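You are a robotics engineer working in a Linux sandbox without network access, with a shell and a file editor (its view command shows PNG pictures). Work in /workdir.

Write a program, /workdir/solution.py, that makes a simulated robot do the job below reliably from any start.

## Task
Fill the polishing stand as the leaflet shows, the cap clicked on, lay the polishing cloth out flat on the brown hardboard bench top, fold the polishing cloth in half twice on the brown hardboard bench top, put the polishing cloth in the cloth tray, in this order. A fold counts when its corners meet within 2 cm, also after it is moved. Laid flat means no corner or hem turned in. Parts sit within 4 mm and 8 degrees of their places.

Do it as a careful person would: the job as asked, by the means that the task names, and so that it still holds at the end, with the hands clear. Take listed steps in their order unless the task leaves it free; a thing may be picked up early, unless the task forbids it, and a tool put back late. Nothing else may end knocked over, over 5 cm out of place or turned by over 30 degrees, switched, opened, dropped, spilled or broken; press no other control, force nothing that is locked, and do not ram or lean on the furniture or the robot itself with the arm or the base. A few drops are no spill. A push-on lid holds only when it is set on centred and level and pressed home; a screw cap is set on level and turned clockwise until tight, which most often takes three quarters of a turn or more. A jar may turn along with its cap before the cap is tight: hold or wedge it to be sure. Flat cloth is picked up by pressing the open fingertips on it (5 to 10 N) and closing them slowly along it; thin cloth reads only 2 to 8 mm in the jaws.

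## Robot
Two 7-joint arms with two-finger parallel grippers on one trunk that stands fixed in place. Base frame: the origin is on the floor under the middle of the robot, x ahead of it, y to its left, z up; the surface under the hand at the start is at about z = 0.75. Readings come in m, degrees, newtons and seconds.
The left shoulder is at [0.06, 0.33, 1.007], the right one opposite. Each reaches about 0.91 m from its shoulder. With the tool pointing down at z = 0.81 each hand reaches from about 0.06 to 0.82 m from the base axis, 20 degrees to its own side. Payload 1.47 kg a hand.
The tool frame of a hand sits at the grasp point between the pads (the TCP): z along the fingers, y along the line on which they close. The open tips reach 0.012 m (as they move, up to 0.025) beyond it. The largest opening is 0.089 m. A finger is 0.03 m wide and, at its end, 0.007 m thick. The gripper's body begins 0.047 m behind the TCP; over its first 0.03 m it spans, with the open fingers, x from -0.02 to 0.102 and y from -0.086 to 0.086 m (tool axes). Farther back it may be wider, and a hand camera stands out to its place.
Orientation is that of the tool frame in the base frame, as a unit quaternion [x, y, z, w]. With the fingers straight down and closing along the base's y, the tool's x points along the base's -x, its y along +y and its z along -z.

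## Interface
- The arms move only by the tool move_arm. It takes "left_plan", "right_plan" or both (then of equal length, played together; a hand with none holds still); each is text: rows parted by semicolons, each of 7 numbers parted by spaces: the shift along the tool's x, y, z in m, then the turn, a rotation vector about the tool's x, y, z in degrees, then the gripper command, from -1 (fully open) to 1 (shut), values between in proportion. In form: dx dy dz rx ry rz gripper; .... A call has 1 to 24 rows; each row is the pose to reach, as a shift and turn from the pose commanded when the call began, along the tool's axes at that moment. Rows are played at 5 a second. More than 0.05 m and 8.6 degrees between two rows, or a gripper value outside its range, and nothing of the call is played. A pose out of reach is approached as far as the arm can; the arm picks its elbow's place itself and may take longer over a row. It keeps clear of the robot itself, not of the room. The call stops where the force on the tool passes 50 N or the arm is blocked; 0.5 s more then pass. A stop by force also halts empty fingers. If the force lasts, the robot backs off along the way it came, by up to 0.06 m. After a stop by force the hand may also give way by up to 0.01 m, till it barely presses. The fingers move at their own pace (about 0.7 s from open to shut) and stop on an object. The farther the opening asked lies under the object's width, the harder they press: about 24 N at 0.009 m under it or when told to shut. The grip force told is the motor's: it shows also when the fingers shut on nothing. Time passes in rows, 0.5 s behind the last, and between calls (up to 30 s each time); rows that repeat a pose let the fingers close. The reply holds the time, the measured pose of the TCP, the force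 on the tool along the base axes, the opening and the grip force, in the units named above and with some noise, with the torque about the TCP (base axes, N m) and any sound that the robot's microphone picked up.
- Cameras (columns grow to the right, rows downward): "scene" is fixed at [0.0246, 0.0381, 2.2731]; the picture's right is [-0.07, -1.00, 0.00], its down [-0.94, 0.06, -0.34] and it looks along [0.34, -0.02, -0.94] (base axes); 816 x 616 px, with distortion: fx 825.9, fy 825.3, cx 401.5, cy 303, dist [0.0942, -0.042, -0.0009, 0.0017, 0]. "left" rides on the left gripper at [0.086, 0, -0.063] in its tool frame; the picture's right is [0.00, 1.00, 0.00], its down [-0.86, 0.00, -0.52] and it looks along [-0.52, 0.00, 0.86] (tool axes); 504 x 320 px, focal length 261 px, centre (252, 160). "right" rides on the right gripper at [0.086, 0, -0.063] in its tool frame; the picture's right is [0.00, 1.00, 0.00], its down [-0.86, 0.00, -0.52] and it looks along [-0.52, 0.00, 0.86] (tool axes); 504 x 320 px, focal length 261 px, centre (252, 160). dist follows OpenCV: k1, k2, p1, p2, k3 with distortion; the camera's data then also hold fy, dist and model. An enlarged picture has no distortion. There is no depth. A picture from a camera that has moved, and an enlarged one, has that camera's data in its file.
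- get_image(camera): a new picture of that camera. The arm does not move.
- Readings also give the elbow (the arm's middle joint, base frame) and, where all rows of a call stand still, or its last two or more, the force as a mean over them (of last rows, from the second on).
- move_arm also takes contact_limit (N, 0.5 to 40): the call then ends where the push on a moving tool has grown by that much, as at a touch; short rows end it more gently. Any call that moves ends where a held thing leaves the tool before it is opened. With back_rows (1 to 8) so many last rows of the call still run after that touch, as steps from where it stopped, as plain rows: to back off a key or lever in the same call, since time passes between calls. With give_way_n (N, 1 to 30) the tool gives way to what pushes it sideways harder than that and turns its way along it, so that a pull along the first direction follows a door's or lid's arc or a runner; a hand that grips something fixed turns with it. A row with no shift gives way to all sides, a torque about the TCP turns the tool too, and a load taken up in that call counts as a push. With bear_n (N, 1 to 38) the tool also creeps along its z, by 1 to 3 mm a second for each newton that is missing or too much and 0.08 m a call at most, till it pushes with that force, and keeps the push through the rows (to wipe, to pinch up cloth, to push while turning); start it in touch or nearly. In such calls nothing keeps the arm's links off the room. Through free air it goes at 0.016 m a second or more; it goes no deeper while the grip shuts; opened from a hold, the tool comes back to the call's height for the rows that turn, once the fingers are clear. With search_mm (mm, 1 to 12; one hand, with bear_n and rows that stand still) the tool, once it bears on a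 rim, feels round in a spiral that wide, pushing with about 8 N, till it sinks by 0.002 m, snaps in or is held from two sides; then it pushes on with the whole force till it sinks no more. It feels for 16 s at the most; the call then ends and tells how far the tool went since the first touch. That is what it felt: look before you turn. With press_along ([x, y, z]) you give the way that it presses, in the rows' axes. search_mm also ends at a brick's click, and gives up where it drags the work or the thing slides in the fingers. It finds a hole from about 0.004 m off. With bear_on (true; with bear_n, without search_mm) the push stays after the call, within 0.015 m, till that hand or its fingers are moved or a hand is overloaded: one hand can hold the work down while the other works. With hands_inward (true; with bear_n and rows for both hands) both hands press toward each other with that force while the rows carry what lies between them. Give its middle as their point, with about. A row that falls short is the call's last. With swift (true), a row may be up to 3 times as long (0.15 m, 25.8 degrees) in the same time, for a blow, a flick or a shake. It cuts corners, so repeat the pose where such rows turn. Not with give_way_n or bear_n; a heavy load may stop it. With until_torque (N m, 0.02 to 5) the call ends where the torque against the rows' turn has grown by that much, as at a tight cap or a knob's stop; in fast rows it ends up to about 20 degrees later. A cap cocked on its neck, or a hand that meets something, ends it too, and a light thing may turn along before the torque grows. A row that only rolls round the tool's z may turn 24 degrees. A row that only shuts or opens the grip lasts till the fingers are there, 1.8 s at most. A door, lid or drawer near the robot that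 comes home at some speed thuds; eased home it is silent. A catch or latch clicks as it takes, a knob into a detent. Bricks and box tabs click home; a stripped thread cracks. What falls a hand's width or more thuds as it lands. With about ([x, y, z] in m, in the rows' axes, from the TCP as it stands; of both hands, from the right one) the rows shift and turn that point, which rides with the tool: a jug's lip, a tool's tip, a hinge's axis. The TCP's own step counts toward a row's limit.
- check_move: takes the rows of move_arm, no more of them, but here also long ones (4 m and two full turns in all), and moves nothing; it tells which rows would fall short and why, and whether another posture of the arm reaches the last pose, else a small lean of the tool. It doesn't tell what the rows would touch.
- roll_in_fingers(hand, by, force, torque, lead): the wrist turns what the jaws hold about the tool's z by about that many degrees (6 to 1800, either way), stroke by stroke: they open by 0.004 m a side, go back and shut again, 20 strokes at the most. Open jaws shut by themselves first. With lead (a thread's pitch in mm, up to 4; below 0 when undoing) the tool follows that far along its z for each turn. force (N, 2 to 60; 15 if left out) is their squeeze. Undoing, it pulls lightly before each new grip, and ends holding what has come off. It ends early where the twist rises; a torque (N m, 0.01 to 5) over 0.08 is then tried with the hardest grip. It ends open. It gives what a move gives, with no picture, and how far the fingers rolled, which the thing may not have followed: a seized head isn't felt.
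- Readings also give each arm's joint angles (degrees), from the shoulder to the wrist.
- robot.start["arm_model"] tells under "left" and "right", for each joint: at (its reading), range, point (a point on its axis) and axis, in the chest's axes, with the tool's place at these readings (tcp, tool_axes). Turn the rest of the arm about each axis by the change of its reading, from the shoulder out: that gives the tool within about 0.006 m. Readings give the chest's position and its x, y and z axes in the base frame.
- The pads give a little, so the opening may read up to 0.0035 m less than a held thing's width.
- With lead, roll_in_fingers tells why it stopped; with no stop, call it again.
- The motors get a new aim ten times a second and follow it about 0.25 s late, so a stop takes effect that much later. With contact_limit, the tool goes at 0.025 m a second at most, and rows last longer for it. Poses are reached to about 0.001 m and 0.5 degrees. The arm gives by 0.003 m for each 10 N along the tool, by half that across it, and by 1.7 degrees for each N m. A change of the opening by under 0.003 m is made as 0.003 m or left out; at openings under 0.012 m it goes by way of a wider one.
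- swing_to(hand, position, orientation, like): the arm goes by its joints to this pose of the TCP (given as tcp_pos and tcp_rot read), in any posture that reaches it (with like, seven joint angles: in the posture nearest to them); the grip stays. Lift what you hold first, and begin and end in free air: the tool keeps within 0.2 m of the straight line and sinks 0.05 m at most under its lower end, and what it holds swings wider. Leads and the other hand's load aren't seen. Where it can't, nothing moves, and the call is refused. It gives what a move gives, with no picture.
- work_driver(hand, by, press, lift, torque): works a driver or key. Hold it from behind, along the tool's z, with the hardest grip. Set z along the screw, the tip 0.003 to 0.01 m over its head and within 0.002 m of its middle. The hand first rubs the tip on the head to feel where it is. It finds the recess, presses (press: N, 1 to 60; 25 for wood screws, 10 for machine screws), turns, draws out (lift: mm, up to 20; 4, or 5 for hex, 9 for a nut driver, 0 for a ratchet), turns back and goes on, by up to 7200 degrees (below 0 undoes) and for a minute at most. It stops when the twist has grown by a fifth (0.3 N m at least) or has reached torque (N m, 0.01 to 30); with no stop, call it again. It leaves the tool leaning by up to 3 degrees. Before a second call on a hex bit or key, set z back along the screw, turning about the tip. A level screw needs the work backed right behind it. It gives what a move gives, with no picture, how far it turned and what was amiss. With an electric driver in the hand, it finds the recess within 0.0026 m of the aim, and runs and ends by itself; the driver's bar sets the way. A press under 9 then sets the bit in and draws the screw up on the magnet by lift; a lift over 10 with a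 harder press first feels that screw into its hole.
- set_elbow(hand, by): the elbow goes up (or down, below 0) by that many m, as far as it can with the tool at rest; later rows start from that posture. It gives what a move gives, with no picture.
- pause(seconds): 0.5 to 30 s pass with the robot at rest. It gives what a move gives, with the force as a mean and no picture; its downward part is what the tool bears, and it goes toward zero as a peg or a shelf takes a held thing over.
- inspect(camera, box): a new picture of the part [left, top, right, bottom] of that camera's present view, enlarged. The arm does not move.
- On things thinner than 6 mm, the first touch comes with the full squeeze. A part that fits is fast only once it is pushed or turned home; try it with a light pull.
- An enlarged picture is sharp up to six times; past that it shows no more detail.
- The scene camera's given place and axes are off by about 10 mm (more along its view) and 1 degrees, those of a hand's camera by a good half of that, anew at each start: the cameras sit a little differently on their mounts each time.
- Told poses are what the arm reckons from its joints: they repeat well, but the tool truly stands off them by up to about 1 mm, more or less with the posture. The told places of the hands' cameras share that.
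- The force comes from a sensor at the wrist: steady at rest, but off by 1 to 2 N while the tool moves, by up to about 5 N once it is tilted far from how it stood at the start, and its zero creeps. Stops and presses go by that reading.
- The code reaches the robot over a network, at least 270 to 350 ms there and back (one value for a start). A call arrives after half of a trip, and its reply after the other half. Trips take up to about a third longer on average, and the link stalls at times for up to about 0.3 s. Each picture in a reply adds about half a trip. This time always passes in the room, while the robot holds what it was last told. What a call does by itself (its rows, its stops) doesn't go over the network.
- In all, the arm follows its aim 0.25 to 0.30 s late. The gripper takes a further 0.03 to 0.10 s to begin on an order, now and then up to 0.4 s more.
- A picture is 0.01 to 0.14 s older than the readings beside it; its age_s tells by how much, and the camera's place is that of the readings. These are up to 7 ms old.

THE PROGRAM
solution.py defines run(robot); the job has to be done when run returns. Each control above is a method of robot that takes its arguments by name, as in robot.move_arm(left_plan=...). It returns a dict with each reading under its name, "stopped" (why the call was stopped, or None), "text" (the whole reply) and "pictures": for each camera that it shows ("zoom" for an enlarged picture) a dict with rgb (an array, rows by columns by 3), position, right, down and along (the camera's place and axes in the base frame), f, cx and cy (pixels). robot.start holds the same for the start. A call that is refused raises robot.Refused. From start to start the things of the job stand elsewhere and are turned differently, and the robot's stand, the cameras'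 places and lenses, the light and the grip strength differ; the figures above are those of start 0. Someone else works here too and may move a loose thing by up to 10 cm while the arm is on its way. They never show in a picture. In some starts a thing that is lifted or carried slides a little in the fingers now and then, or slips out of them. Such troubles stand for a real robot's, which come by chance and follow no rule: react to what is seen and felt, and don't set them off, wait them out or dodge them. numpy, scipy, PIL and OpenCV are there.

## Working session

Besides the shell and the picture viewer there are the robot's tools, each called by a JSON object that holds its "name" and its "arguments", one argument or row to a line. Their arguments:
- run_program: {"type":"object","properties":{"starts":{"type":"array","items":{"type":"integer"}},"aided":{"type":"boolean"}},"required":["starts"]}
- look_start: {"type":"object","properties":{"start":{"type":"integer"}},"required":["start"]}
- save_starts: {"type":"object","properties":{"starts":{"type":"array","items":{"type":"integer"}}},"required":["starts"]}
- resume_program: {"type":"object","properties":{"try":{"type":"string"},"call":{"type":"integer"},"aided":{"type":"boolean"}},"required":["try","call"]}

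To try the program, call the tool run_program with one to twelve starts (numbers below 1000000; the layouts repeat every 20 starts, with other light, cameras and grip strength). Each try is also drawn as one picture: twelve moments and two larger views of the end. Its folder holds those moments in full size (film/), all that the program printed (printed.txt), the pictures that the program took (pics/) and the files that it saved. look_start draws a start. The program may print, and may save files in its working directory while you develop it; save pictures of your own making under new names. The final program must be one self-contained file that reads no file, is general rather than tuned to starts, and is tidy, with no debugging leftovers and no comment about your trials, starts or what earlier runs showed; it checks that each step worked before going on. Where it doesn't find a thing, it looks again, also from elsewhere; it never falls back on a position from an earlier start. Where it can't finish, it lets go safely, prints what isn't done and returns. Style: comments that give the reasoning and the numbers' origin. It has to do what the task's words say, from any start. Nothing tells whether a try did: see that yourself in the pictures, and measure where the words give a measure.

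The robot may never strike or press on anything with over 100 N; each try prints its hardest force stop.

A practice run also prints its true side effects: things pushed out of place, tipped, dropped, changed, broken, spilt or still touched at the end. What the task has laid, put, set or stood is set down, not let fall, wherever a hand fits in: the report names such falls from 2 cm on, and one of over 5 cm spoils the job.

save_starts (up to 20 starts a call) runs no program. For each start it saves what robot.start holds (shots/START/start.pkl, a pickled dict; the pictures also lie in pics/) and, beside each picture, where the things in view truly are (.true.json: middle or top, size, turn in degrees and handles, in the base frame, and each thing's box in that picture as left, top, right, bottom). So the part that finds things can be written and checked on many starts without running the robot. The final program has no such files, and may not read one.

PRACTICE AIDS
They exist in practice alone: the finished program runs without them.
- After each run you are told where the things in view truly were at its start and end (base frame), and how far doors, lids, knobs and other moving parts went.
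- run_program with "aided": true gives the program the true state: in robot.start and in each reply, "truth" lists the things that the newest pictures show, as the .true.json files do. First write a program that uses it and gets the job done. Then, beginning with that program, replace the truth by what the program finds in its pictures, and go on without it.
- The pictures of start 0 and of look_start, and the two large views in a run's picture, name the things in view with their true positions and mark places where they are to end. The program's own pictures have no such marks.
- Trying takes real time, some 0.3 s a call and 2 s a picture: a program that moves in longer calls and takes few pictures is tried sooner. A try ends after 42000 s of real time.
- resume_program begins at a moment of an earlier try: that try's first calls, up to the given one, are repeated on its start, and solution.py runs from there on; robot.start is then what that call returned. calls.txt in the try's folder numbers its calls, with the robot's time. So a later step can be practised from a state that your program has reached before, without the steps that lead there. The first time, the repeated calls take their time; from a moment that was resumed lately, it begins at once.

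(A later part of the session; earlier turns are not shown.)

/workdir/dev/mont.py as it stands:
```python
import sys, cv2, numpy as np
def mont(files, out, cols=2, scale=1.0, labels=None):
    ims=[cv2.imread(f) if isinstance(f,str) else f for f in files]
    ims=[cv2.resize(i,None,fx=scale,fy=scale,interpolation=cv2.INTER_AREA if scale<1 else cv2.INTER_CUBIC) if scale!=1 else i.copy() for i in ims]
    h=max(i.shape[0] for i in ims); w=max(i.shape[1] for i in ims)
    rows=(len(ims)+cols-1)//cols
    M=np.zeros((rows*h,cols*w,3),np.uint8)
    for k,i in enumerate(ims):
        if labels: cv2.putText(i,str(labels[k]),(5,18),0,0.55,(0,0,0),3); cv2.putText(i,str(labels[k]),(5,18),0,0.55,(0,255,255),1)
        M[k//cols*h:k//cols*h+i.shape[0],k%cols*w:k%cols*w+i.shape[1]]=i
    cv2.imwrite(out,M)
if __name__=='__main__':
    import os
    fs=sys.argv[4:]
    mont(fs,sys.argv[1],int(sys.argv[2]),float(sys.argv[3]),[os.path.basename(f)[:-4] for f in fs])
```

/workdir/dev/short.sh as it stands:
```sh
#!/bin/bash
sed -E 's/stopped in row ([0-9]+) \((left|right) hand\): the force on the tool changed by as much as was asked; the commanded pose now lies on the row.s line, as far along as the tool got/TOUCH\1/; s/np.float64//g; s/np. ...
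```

```bash
cd /workdir; for s in 7 9 10 11 12; do echo ==== $s; sed -E 's/the commanded pose.*//; s/stopped in //; s/flaws.*//' runs/010_start$s/log.txt | grep -vE "laid w|HEARD" | cut -c1-130; done; python3 dev/mont.py /tmp/m1.png 5 0.7 runs/010_start2/top_0[1-6]* runs/010_start6/top_0[25-9]* runs/010_start6/top_1* runs/010_start1/top_0[27]* runs/010_start4/top_0[356]*
```

```text
==== 7
cleared 3 49.0
VARIANT 6 edge sweep
LOOK heap t=54 n=22 open 0.32 top 64 area 0.31 sides 113 98 204 248 diag 176 263 
  pair cost 8.9 line -86 flip 0 ends [90, 90] miss [28, 22]
  pinch l h 3.8 F 6 w 11.7 lean 1 r h 1.7 F 6 w 0.0 lean 0
LOOK spread0 t=77 n=33 open 0.31 top 63 area 0.30 sides 108 107 198 255 diag 180 266 
  pair cost 8.5 line -83 flip 0 ends [90, 90] miss [26, 23]
  pinch l h 4.6 F 8 w 14.4 lean 0 r h 2.5 F 8 w 13.7 lean 0
   STOP call 40 row 3 (right hand): the held thing left the tool; 
  taut at 285 pull 0.2 w 0.0047 0.0
   SHORT clock: 108.6 | left_tcp_pos: [0.2604, 0.3695, 0.7811] | left_tcp_rot: [0.705, 0.709, -0.001, 0.001] | left_wrist_force: [
LOOK spread1 t=115 n=52 open 0.34 top 46 area 0.34 sides 221 70 152 179 diag 288 114 
  pair cost 16.2 line 55 flip 0 ends [90, -60] miss [22, 25]
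  pinch l h 8.7 F 6 w 15.2 lean 5 r h 2.9 F 7 w 2.3 lean 0
  taut at 200 pull 1.5 w 0.0152 0.0023
   SHORT clock: 150.7 | left_tcp_pos: [0.231, 0.3255, 0.7788] | left_tcp_rot: [0.706, 0.708, -0.018, -0.017] | left_wrist_force: [
LOOK spread2 t=157 n=71 open 0.69 top 39 area 0.77 sides 224 306 211 210 diag 348 318 
  pair cost 3.2 line 2 flip 1 ends [90, 90] miss [25, 25]
  pinch l h 1.5 F 7 w 1.6 lean 0 r h 1.6 F 6 w 2.0 lean 1
  taut at 266 pull 1.6 w 0.0016 0.002
   SHORT clock: 187.8 | left_tcp_pos: [0.2229, 0.3603, 0.7794] | left_tcp_rot: [0.706, 0.707, -0.019, -0.017] | left_wrist_force: 
LOOK spread3 t=195 n=90 open 0.97 top 11 area 1.05 sides 314 288 267 278 diag 429 378 
  pull [[-3.0, 18.0], [26.0, -28.0]] [ 0.  -1.2  3.6] [-1.2  1.5  4.4]
LOOK pull0 t=210 n=98 open 0.98 top 8 area 1.07 sides 312 306 278 274 diag 433 391 
FOLD two False sweep
  pinch l h 1.6 F 7 w 2.3 lean 0 r h 1.8 F 7 w 2.3 lean 0
  taut at 286 pull 1.5 w 0.0023 0.0023
   hang [[31, 296, -134], [25, 299, -136], [-6, -10, -137], [-5, -1, -134]]
LOOK fold1 t=247 n=117 open 0.52 top 15 area 0.56 sides 4 315 5 310 diag 312 312 
  pinch r h 2.4 F 7 w 3.1 lean 1
   hang [[42, -6, -142], [11, -7, -161], [17, -22, -158], [34, -15, -145]]
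LOOK fold2 t=282 n=136 open 0.29 top 30 area 0.30 sides 56 17 23 38 diag 41 38 
CARRY 25
  scoop h -0.0 w 6.2 [0.  1.5 2.6]
   carried [[62, -7, -103], [45, 15, -160], [47, -13, -163], [52, -29, -137]]
  w 3.1
LOOK carry0 t=315 n=155 open 0.28 top 36 area 0.29 sides 68 8 51 34 diag 62 54 
CARRY 0
  pinch r h 2.8 F 7 w 3.1 lean 0
   carried [[57, 9, -63], [-22, 37, -148], [9, 8, -161], [46, -10, -140]]
  w 3.1
LOOK carry1 t=349 n=173 open 0.28 top 45 area 0.29 sides 141 59 33 72 diag 104 85 
end 348.9 11.303233329
==== 9
   STOP call 13 row 5 (left hand): the held thing left the tool; 
cleared 5 71.7
VARIANT 8 diag sweep
LOOK heap t=75 n=33 open 0.38 top 63 area 0.37 sides 129 67 240 231 diag 189 244 
  pair cost 4.8 line 58 flip 0 ends [-135, -45] miss [33, 27]
  pinch l h 1.3 F 5 w 2.5 lean 0 r h 15.0 F 7 w 0.0 lean 0
LOOK spread0 t=103 n=44 open 0.42 top 65 area 0.41 sides 132 69 256 229 diag 198 246 
  pair cost 6.8 line 59 flip 0 ends [-135, -45] miss [35, 29]
  pinch l h 1.3 F 7 w 2.5 lean 0 r h 14.0 F 4 w 26.8 lean 0
  taut at 286 pull 0.0 w 0.0025 0.0268
LOOK spread1 t=162 n=62 open 0.51 top 57 area 0.51 sides 170 183 224 297 diag 298 308 
  pair cost 6.0 line 37 flip 0 ends [45, -45] miss [24, 28]
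  pinch l h 1.1 F 10 w 2.5 lean 2 r h 2.6 F 6 w 0.0 lean 0
LOOK spread2 t=184 n=74 open 0.53 top 56 area 0.52 sides 174 189 221 298 diag 302 313 
  pair cost 7.4 line 36 flip 0 ends [45, -45] miss [31, 27]
  pinch l h 1.3 F 9 w 2.5 lean 2 r h 2.4 F 6 w 5.1 lean 1
  taut at 189 pull 1.8 w 0.0025 0.0021
LOOK spread3 t=226 n=93 open 0.82 top 34 area 0.82 sides 314 274 127 280 diag 281 385 
  pull [[36.0, 12.0], [-62.0, -108.0]] [-2.4 -1.   3.4] [2.  2.7 3.8]
LOOK pull0 t=245 n=101 open 0.75 top 28 area 0.72 sides 281 270 129 273 diag 287 368 
  pull [[31.0, 29.0], [-37.0, -107.0]] [-2.7 -1.4  4.6] [0.3 1.4 3.6]
LOOK pull1 t=263 n=109 open 0.66 top 38 area 0.64 sides 271 270 122 240 diag 290 319 
end 262.6 7.031936189
==== 10
cleared 4 63.9
VARIANT 9 edge press
LOOK heap t=69 n=30 open 0.36 top 62 area 0.35 sides 134 65 233 243 diag 191 245 
  pair cost 6.3 line -72 flip 0 ends [90, 90] miss [21, 23]
  pinch l h 6.4 F 7 w 5.9 lean 0 r h 1.3 F 8 w 0.0 lean 0
LOOK spread0 t=93 n=42 open 0.35 top 60 area 0.34 sides 132 55 232 231 diag 179 242 
  pair cost 8.5 line 107 flip 1 ends [-90, -90] miss [24, 17]
  pinch l h 2.1 F 7 w 5.1 lean 0 r h 5.4 F 7 w 5.9 lean 0
   STOP call 49 row 4 (right hand): the held thing left the tool; 
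   REFUSED move_arm row 1 steps farther than a row can; nothing moved
  move: refused: row 1 steps farther than a row can; nothing moved
  taut at 285 pull 0.1 w 0.0019 0.0
LOOK spread1 t=137 n=61 open 0.56 top 44 area 0.60 sides 96 252 290 239 diag 170 210 
  no pair
end 137.1 4.629386627
==== 11
cleared 3 52.1
VARIANT 10 on press
LOOK heap t=57 n=24 open 0.3 top 60 area 0.30 sides 114 99 196 230 diag 197 229 
  pair cost 12.4 line -71 flip 0 ends [90, -60] miss [24, 27]
  pinch l h 5.3 F 7 w 3.6 lean 0 r h 2.0 F 8 w 5.9 lean 0
  taut at 218 pull 1.9 w 0.0029 0.0023
LOOK spread0 t=106 n=44 open 0.6 top 33 area 0.65 sides 202 162 273 259 diag 301 322 
  pair cost 3.3 line 15 flip 1 ends [90, -90] miss [30, 32]
  pinch l h 1.6 F 7 w 0.0 lean 0 r h 1.6 F 6 w 5.2 lean 0
LOOK spread1 t=133 n=56 open 0.62 top 34 area 0.68 sides 205 166 281 262 diag 302 335 
  pair cost 4.1 line 14 flip 1 ends [90, -90] miss [32, 32]
  pinch l h 1.4 F 8 w 4.3 lean 0 r h 1.5 F 7 w 3.6 lean 0
  taut at 264 pull 1.6 w 0.002 0.002
LOOK spread2 t=179 n=75 open 0.87 top 25 area 0.94 sides 248 300 256 306 diag 393 394 
  pair cost 3.4 line 6 flip 1 ends [-90, 90] miss [30, 31]
  pinch l h 1.8 F 6 w 0.0 lean 0 r h 1.7 F 6 w 1.6 lean 0
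LOOK spread3 t=202 n=86 open 0.85 top 25 area 0.92 sides 249 304 240 304 diag 393 386 
  pull [[-30.0, -0.0], [34.0, 1.0]] [1.6 0.1 3.7] [-2.3 -0.2  5.2]
LOOK pull0 t=219 n=94 open 0.87 top 16 area 0.94 sides 243 307 250 311 diag 388 403 
  pull [[33.0, 6.0], [-29.0, -7.0]] [-1.5  0.2  3.8] [1.  0.9 3.9]
LOOK pull1 t=235 n=102 open 0.88 top 15 area 0.94 sides 240 311 252 315 diag 408 389 
FOLD two False sweep
  pinch l h 1.7 F 9 w 5.9 lean 1 r h 1.6 F 7 w 2.9 lean 0
  taut at 293 pull 1.8 w 0.0029 0.0029
   hang [[-23, 306, -117], [-27, 297, -157], [-11, -11, -153], [9, -10, -120]]
LOOK fold1 t=278 n=121 open 0.59 top 8 area 0.63 sides 38 313 33 317 diag 322 312 
  pinch r h 1.8 F 8 w 2.9 lean 0
   hang [[54, 8, -139], [-7, 112, -165], [27, -123, -165], [45, -23, -139]]
LOOK fold2 t=320 n=140 open 0.31 top 53 area 0.32 sides 170 164 75 60 diag 102 117 
CARRY 0
  pinch r h 3.4 F 9 w 8.8 lean 0
   carried [[65, 17, -118], [-93, 11, -165], [3, -48, -165], [41, -15, -159]]
  w 3.2
LOOK carry0 t=354 n=158 open 0.32 top 45 area 0.34 sides 201 105 103 44 diag 139 157 
CARRY 40
  scoop h -0.2 w 3.6 [0.1 1.3 4. ]
   carried [[82, -10, -101], [-77, 50, -167], [-43, -32, -167], [52, -40, -157]]
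  w 3.2
LOOK carry1 t=389 n=177 open 0.32 top 42 area 0.33 sides 201 120 64 61 diag 98 143 
end 388.6 9.94892957
==== 12
cleared 4 65.5
VARIANT 11 diag press
LOOK heap t=70 n=29 open 0.33 top 66 area 0.33 sides 111 66 235 265 diag 169 257 
  pair cost 8.1 line -76 flip 0 ends [45, 135] miss [30, 30]
  pinch l h 5.3 F 8 w 7.6 lean 1 r h 2.3 F 6 w 3.2 lean 1
  taut at 206 pull 3.5 w 0.0059 0.0032
LOOK spread0 t=107 n=46 open 0.54 top 48 area 0.56 sides 184 173 282 238 diag 314 293 
  pair cost 5.4 line -69 flip 1 ends [135, 45] miss [30, 29]
  pinch l h 2.2 F 7 w 0.0 lean 0 r h 1.7 F 7 w 7.9 lean 1
LOOK spread1 t=132 n=57 open 0.56 top 46 area 0.59 sides 193 177 274 244 diag 310 310 
  pair cost 5.1 line 111 flip 0 ends [-135, -45] miss [28, 31]
   SHORT clock: 137.7 | left_tcp_pos: [0.329, 0.0363, 0.8921] | left_tcp_rot: [0.934, -0.356, 0.012, 0.004] | left_wrist_force: [-
  hover fell short
LOOK spread2 t=144 n=63 open 0.56 top 46 area 0.59 sides 193 177 274 244 diag 310 310 
  pair cost 4.8 line -69 flip 1 ends [135, 45] miss [30, 29]
  pinch l h 2.1 F 7 w 0.0 lean 0 r h 1.6 F 7 w 6.5 lean 1
LOOK spread3 t=169 n=75 open 0.58 top 45 area 0.62 sides 195 186 278 250 diag 316 318 
end 169.4 4.514745964
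```

View /tmp/m1.png

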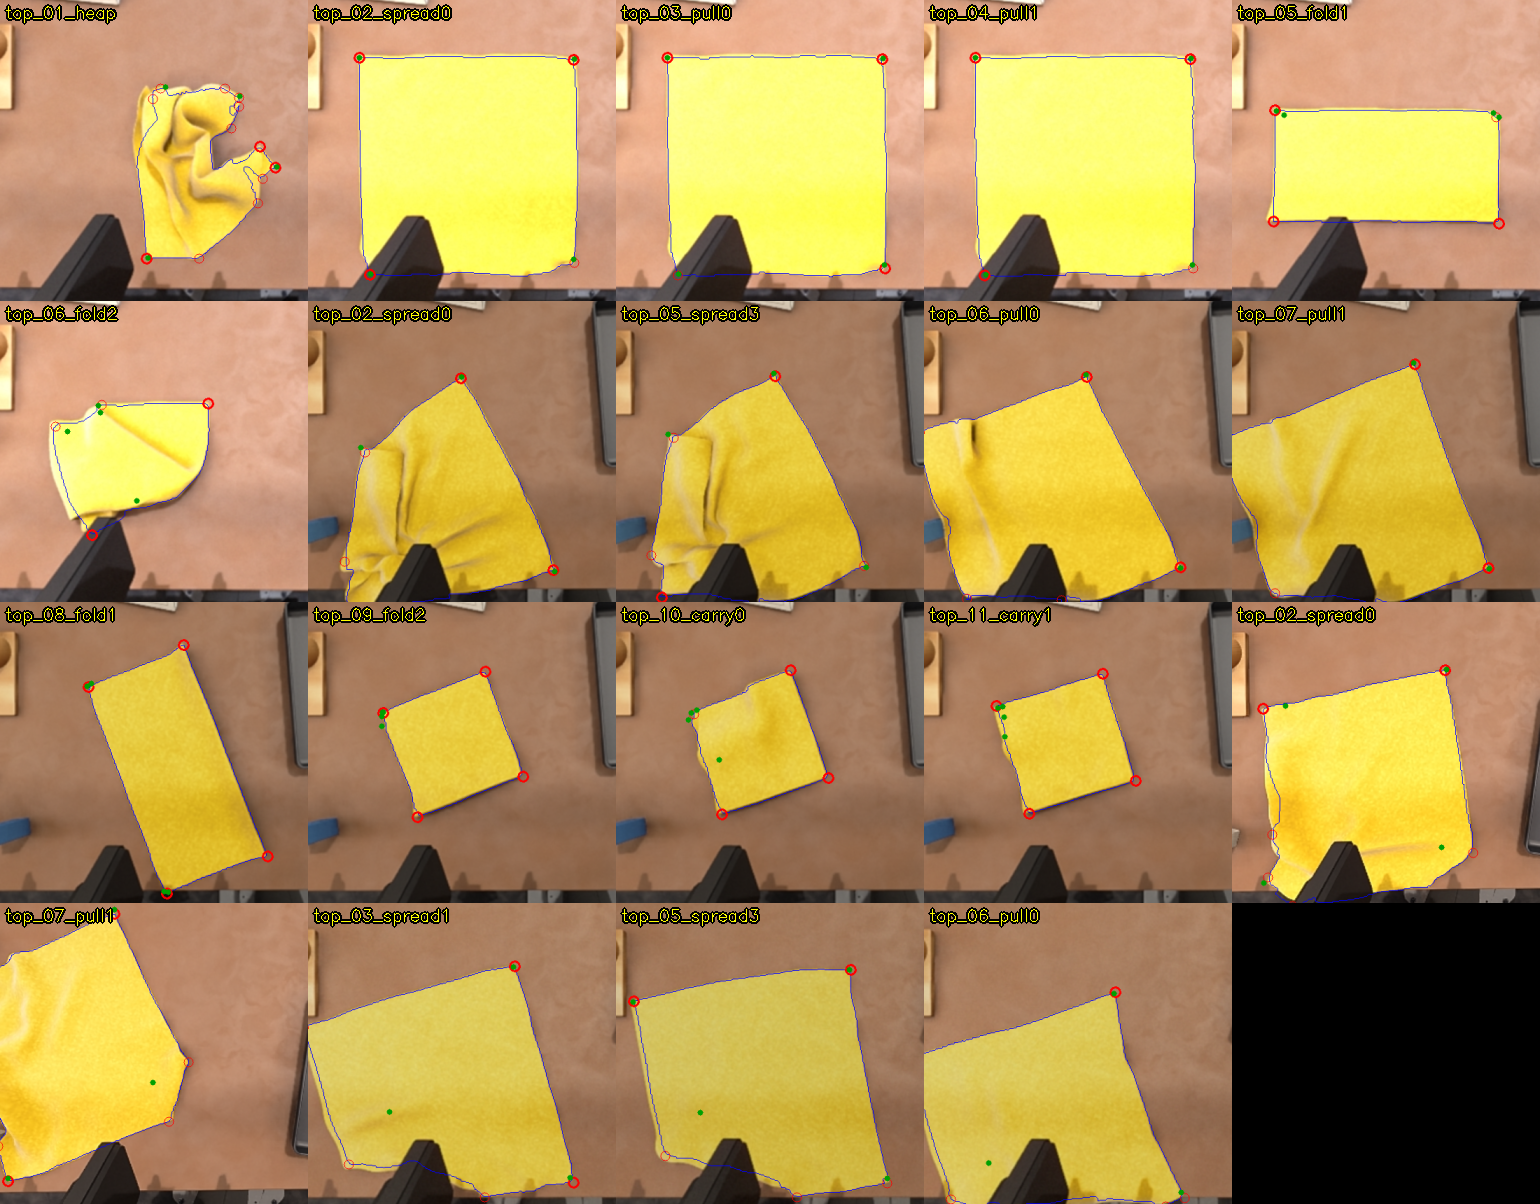

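```bash
cd /workdir; ls; wc -l src/*.py exp/*.py dev/*.py; ls runs
```

```text
dev
exp
pics
runs
shots
solution.py
src
start0
v
   362 src/10_motion.py
   294 src/20_camera.py
   234 src/30_shapes.py
   371 src/40_kit.py
    72 src/50_outline.py
    11 exp/a1.py
   166 exp/c1.py
   112 exp/c2.py
    20 exp/e1.py
    30 exp/e2.py
    24 exp/e3.py
    32 exp/e4.py
    41 exp/e5.py
    22 exp/lib1.py
    89 exp/lib2.py
    10 dev/build.py
    62 dev/debug.py
    27 dev/fake.py
    19 dev/kin.py
    10 dev/load.py
    15 dev/mont.py
    29 dev/t_cal.py
    33 dev/t_col.py
    17 dev/t_geo.py
    41 dev/t_geo2.py
    11 dev/t_grip.py
    28 dev/t_hold.py
    15 dev/t_ov.py
    32 dev/t_parts.py
    10 dev/t_reach.py
    13 dev/t_x.py
  2252 total
002_start3
003_start3
004_start13
005_start1
005_start13
005_start18
005_start4
006_start13
006_start19
006_start4
007_start0
007_start1
007_start10
007_start15
007_start17
007_start2
007_start3
007_start5
007_start6
007_start8
008_start0
008_start1
008_start15
008_start17
008_start2
008_start3
008_start4
008_start5
008_start6
008_start7
008_start8
008_start9
009_start0
009_start1
009_start10
009_start11
009_start12
009_start2
009_start4
009_start5
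009_start6
009_start7
009_start8
009_start9
010_start0
010_start1
010_start10
010_start11
010_start12
010_start2
010_start4
010_start5
010_start6
010_start7
010_start8
010_start9
```

```bash
cd /workdir; cat src/00*.py 2>/dev/null; cat src/10_motion.py
```

```text
import copy
import itertools
import math
import re
from functools import cached_property

import cv2
import numpy as np
from scipy import ndimage, optimize, spatial
from scipy.spatial.transform import Rotation

# ----------------------------------------------------------------------------
# Motion
# ----------------------------------------------------------------------------

OPEN = 0.089            # largest opening of a gripper, m
ROW_STEP = 0.048        # just under the 0.05 m that a row may travel
ROW_TURN = 8.3          # just under the 8.6 degrees that a row may turn
MAX_ROWS = 24
CAMERA_LEAN = 31.1      # a hand camera looks this many degrees off the fingers
UP = np.array([0.0, 0.0, 1.0])


class Trouble(Exception):
    """A step did not work; the message says which."""


def tip_reach(opening):
    """How far the fingertips stand beyond the TCP.

    The fingers ride on 0.055 m links, which gives the 0.012 m (open) to
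    0.025 m that the robot's description states.
    """
    return math.sqrt(0.055 ** 2 - (opening / 2 - 0.009) ** 2) - 0.030


def finger_boxes(opening):
    """The fingers as boxes (low, high) in the tool frame, measured from a side view.

    A finger is 0.007 m thick over its last 0.011 m and 0.012 m up to 0.04 m
    from its tip; above that its links flare outward.
    """
    tip, half, boxes = tip_reach(opening), opening / 2, []
    for low, high, inner, outer in ((0.0, 0.011, 0.0, 0.007), (0.011, 0.040, 0.0, 0.012),
                                    (0.040, 0.047, -0.004, 0.021), (0.047, 0.054, -0.008, 0.033),
                                    (0.054, 0.075, -0.008, 0.048)):
        for side in (-1, 1):
            y = sorted((side * (half + inner), side * (half + outer)))
            boxes.append(([-0.016, y[0], tip - high], [0.016, y[1], tip - low]))
    return boxes


def hand_boxes(opening):
    """Fingers, palm with camera, and wrist as boxes; the sizes are the robot description's."""
    return finger_boxes(opening) + [([-0.02, -0.05, -0.077], [0.102, 0.05, -0.047]),
                                    ([-0.04, -0.086, -0.25], [0.105, 0.086, -0.077])]


def clearance(boxes, p, R, points):
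    """The least distance from boxes that ride with the tool to points in the room."""
    local = (points - p) @ R
    local = local[np.abs(local[:, :2]).max(axis=1) < 0.14]
    if not len(local):
        return 0.03
    return min(np.linalg.norm(np.maximum(np.maximum(low - local, local - high), 0), axis=1).min()
               for low, high in boxes)


def lowest(boxes, p, R):
    """The height of the lowest corner of boxes that ride with the tool."""
    return p[2] + min(np.minimum(R[2] * low, R[2] * high).sum() for low, high in boxes)


def box_corners(low, high):
    return np.array(list(itertools.product(*zip(low, high))), float)


def wrap(angle, period=360.0):
    """The equivalent of an angle in degrees that lies nearest to zero."""
    return (angle + period / 2) % period - period / 2


def heading(v):
    return math.degrees(math.atan2(v[1], v[0]))


def direction(angle):
    return np.array([math.cos(math.radians(angle)), math.sin(math.radians(angle))])


def at(xy, z):
    return np.array([xy[0], xy[1], z], float)


def unit(v):
    return np.asarray(v, float) / max(np.linalg.norm(v), 1e-12)


def turn(axis, degrees):
    return Rotation.from_rotvec(unit(axis) * math.radians(degrees)).as_matrix()


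def tool(yaw, pitch=0.0, roll=0.0):
    """Tool axes with the fingers down and the camera on the side `yaw`.

    A positive pitch swings the fingertips toward the camera's side, so that
    the camera looks straight down at CAMERA_LEAN; roll swings them along y.
    """
    c, s = direction(yaw)
    down = np.array([[c, s, 0.0], [s, -c, 0.0], [0.0, 0.0, -1.0]])
    return down @ turn([0, 1, 0], pitch) @ turn([1, 0, 0], roll)


def frame(p, R=None):
    T = np.eye(4)
    T[:3, 3] = p
    if R is not None:
        T[:3, :3] = R
    return T


def moved(T, points):
    return np.asarray(points, float) @ T[:3, :3].T + T[:3, 3]


def rotvec(matrix):
    return np.degrees(Rotation.from_matrix(matrix).as_rotvec())


class Arm:
    """What is known of one arm: its last readings and its kinematics."""

    def __init__(self, name, model, chest):
        self.name = name
        self.model = model
        self.chest = chest
        self.shoulder = (chest + model["point"][0])[:2]
        self.limits = np.array(model["range"])
        self.grip = OPEN                   # the opening last asked for
        self.mount = np.zeros(6)           # correction of the camera's told pose
        self.bench = None                  # the bench's colour in this camera

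    def read(self, reply):
        key = self.name + "_"
        if key + "tcp_pos" not in reply:
            return
        self.p = np.array(reply[key + "tcp_pos"], float)
        self.R = Rotation.from_quat(reply[key + "tcp_rot"]).as_matrix()
        self.force = np.array(reply[key + "wrist_force"], float)
        self.width = float(reply[key + "width"])
        self.joints = np.array(reply[key + "joint angles"], float)

    @property
    def pose(self):
        return frame(self.p, self.R)

    @property
    def tip(self):
        return self.p + tip_reach(self.width) * self.R[:, 2]

    def azimuth(self, xy):
        return heading(np.asarray(xy)[:2] - self.shoulder)

    def twist(self, p, R):
        """How far the camera's side is turned from the outward direction; the last joint ends near 180."""
        return wrap(heading(R[:, 0]) - self.azimuth(p))

    def reaches(self, p, R):
        return abs(self.twist(p, R)) < 150 and self.posture(p, R) is not None

    def leaning(self, tip, R, opening=0.0, most=60):
        """The pose that brings the fingertips to `tip`, leaning from R no more than reach calls for."""
        axis = at(direction(self.azimuth(tip) - 90), 0)
        sense = 1 if np.linalg.norm(tip[:2] - self.shoulder) > 0.4 else -1
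        for lean in range(0, most + 1, 3):
            axes = turn(axis, sense * lean) @ R
            p = tip - tip_reach(opening) * axes[:, 2]
            q = self.posture(p, axes)
            # With the elbow bent by under 40 degrees the arm is as good as straight.
            if q is not None and q[3] > 40:
                break
        return p, axes

    def route(self, p, R, spacing=0.09, least=1):
        """Poses on the way to a goal that neither wind up the wrist nor graze the shoulder."""
        twists = self.twist(self.p, self.R), self.twist(p, R)
        leans = [turn(UP, -heading(axes[:, 0])) @ axes for axes in (self.R, R)]
        lean = Rotation.from_matrix(leans[0].T @ leans[1]).as_rotvec()
        # Six degrees of turn count like 0.01 m of way.
        turning = abs(twists[1] - twists[0]) + np.degrees(np.linalg.norm(lean))
        count = max(least, math.ceil(max(np.linalg.norm(p - self.p), turning / 600) / spacing))
        nearest = min(0.24, *(np.linalg.norm(end[:2] - self.shoulder) for end in (self.p, p)))
        poses = []
        for s in np.arange(1, count + 1) / count:
            place = self.p + s * (p - self.p)
            out = place[:2] - self.shoulder
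            place[:2] = self.shoulder + unit(out) * max(np.linalg.norm(out), nearest)
            yaw = self.azimuth(place) + twists[0] + s * (twists[1] - twists[0])
            poses.append((place, turn(UP, yaw) @ leans[0] @ Rotation.from_rotvec(s * lean).as_matrix()))
        return poses

    def forward(self, joints):
        """Tool place and axes, and each joint's point and axis, at these angles."""
        R, t, points, axes = np.eye(3), np.zeros(3), [], []
        for q, q0, point, axis in zip(joints, self.model["at"], self.model["point"], self.model["axis"]):
            points.append(R @ point + t + self.chest)
            axes.append(R @ unit(axis))
            step = turn(axis, q - q0)
            t = t + R @ (point - step @ point)
            R = R @ step
        return (R @ self.model["tcp"] + t + self.chest, R @ np.array(self.model["tool_axes"]).T,
                np.array(points), np.array(axes))

    def posture(self, p, R):
        """Joint angles for a pose with the elbow above the arm's plane, or None."""
        sense = np.sign(self.model["axis"][0][2])
        azimuth = self.azimuth(p)
        q = np.array([sense * azimuth, 5.0, 0.0, 100.0, 0.0, 75.0,
                      sense * wrap(azimuth - heading(R[:, 0] + 1e-3 * R[:, 2]))])
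        free = [0, 1, 3, 4, 5, 6]
        for _ in range(60):
            place, axes_now, points, axes = self.forward(q)
            error = np.r_[p - place, 0.3 * np.radians(rotvec(R @ axes_now.T))]
            if np.linalg.norm(error) < 1e-3:
                inside = np.all((q > self.limits[:, 0] + 3) & (q < self.limits[:, 1] - 3))
                return q if inside else None
            J = np.vstack([np.cross(axes, place - points).T, 0.3 * axes.T])[:, free]
            step = np.degrees(np.linalg.solve(J.T @ J + 1e-4 * np.eye(6), J.T @ error))
            q[free] += step / max(1.0, np.abs(step).max() / 20)
        return None


class Rig:
    """The robot, with moves given as poses in the base frame."""

    def __init__(self, robot):
        self.robot = robot
        start = robot.start
        chest = np.array(start["chest position"], float)
        self.left = Arm("left", start["arm_model"]["left"], chest)
        self.right = Arm("right", start["arm_model"]["right"], chest)
        self.arms = (self.left, self.right)
        self.note(start)

    def note(self, reply):
        self.reply = reply
        for arm in self.arms:
            arm.read(reply)
        return reply

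    def other(self, arm):
        return self.right if arm is self.left else self.left

    def play(self, plans, onward=False, **options):
        """Play {arm: [(place, axes, opening), ...]} row by row; returns why it stopped, if it did.

        Cloth that settles in the fingers makes the robot stop as if it had
        lost its load; with `onward` the remaining rows are played after that.
        """
        first, count = 0, max(len(rows) for rows in plans.values())
        while first < count:
            texts, last = {}, min(first + MAX_ROWS, count)
            for arm, rows in plans.items():
                lines = []
                for k in range(first, last):
                    p, R, arm.grip = rows[min(k, len(rows) - 1)]
                    numbers = np.r_[arm.R.T @ (p - arm.p), rotvec(arm.R.T @ R), 1 - 2 * arm.grip / OPEN]
                    lines.append(" ".join("%.5f" % x for x in numbers))
                texts[arm.name + "_plan"] = "; ".join(lines)
            try:
                stop = self.note(self.robot.move_arm(**texts, **options))["stopped"]
            except self.robot.Refused as refusal:
                return "refused: %s" % refusal
            row = re.search(r"row (\d+)", stop or "")
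            if stop and not (onward and row and "left the tool" in stop):
                return stop
            first = min(first + int(row.group(1)), max(count - 1, first + 1)) if stop else last
            if not stop and "bear_n" not in options and any(
                    np.linalg.norm(rows[min(last, len(rows)) - 1][0] - arm.p) > 0.012 for arm, rows in plans.items()):
                log("   SHORT", self.reply["text"][:300].replace("\n", " | "))  #D
                return "fell short"
        return None

    def follow(self, paths, step=0.04, **options):
        """Move along {arm: [(place, axes, opening), ...]}, the arms in step.

        An entry of None keeps what went before. `step` is the length of a
        row, so five times it is the speed.
        """
        last = {arm: (arm.p, arm.R, arm.grip) for arm in paths}
        plans = {arm: [] for arm in paths}
        for k in range(max(len(path) for path in paths.values())):
            goal, rows = {}, 1
            for arm, path in paths.items():
                point = path[k] if k < len(path) else (None, None, None)
                goal[arm] = [old if new is None else new for old, new in zip(last[arm], point)]
                rows = max(rows, math.ceil(np.linalg.norm(goal[arm][0] - last[arm][0]) / min(step, ROW_STEP)),
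                           math.ceil(np.linalg.norm(rotvec(last[arm][1].T @ goal[arm][1])) / (ROW_TURN - 1)))
            for arm in paths:
                (p0, R0, w0), (p1, R1, w1) = last[arm], goal[arm]
                swing = Rotation.from_matrix(R0.T @ R1).as_rotvec()
                for s in np.arange(1, rows + 1) / rows:
                    plans[arm].append((p0 + s * (p1 - p0), R0 @ Rotation.from_rotvec(s * swing).as_matrix(),
                                       w0 + s * (w1 - w0)))
                last[arm] = goal[arm]
        return self.play(plans, **options)

    def go(self, arm, p=None, R=None, width=None, step=0.04, **options):
        return self.follow({arm: [(p, R, width)]}, step, **options)

    def travel(self, goals, height=0.0, step=0.04):
        """Rise to `height` if lower, cross over and come down to {arm: (place, axes, opening)}.

        Returns what went amiss, if anything.
        """
        count = max(len(arm.route(p, R)) for arm, (p, R, _) in goals.items())
        paths = {}
        for arm, (p, R, width) in goals.items():
            top = max(height, min(arm.p[2], p[2]))
            paths[arm] = ([(at(arm.p, max(arm.p[2], top)), None, None)]
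                          + [(at(place, max(place[2], top)), axes, width) for place, axes in arm.route(p, R, least=count)]
                          + [(p, None, None)])
        stop = self.follow(paths, step)
        # Where an arm lags or has been loaded, a second, short move takes up the rest.
        if not stop and any(np.linalg.norm(arm.p - goal[0]) > 0.002 for arm, goal in goals.items()):
            stop = self.follow({arm: [goal] for arm, goal in goals.items()}, step)
        return stop

    def set_grip(self, arm, width, rows=1, **options):
        widths = np.linspace(arm.grip, width, rows + 1)[1:]
        return self.play({arm: [(arm.p, arm.R, w) for w in widths]}, **options)

    def swing(self, arm, p, R):
        """Go by the joints into the plain elbow-up posture; False if the robot refuses."""
        like = arm.posture(p, R)
        if like is None:
            return False
        try:
            self.note(self.robot.swing_to(hand=arm.name, position=[float(x) for x in p],
                                          orientation=[float(x) for x in Rotation.from_matrix(R).as_quat()],
                                          like=[float(x) for x in like]))
        except self.robot.Refused:
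            return False
        return True

    def unwind(self, arm):
        """Rows let the elbow wander; once it is far round, swing back to the plain posture up high."""
        if abs(arm.joints[2]) > 75 or abs(arm.joints[4]) > 120:
            xy = arm.shoulder + [0.36, 0.0]
            self.go(arm, at(arm.p, 1.08))
            self.go(arm, at(xy, 1.08))
            self.swing(arm, at(xy, 1.09), tool(0))

    def pause(self, seconds=0.5):
        self.note(self.robot.pause(seconds=seconds))

    def look(self, arm):
        picture = self.robot.get_image(camera=arm.name)["pictures"][arm.name]
        view = View(picture, arm.mount, arm.width, arm.bench)
        if arm.bench is None:
            arm.bench = view.bench
        return view
```

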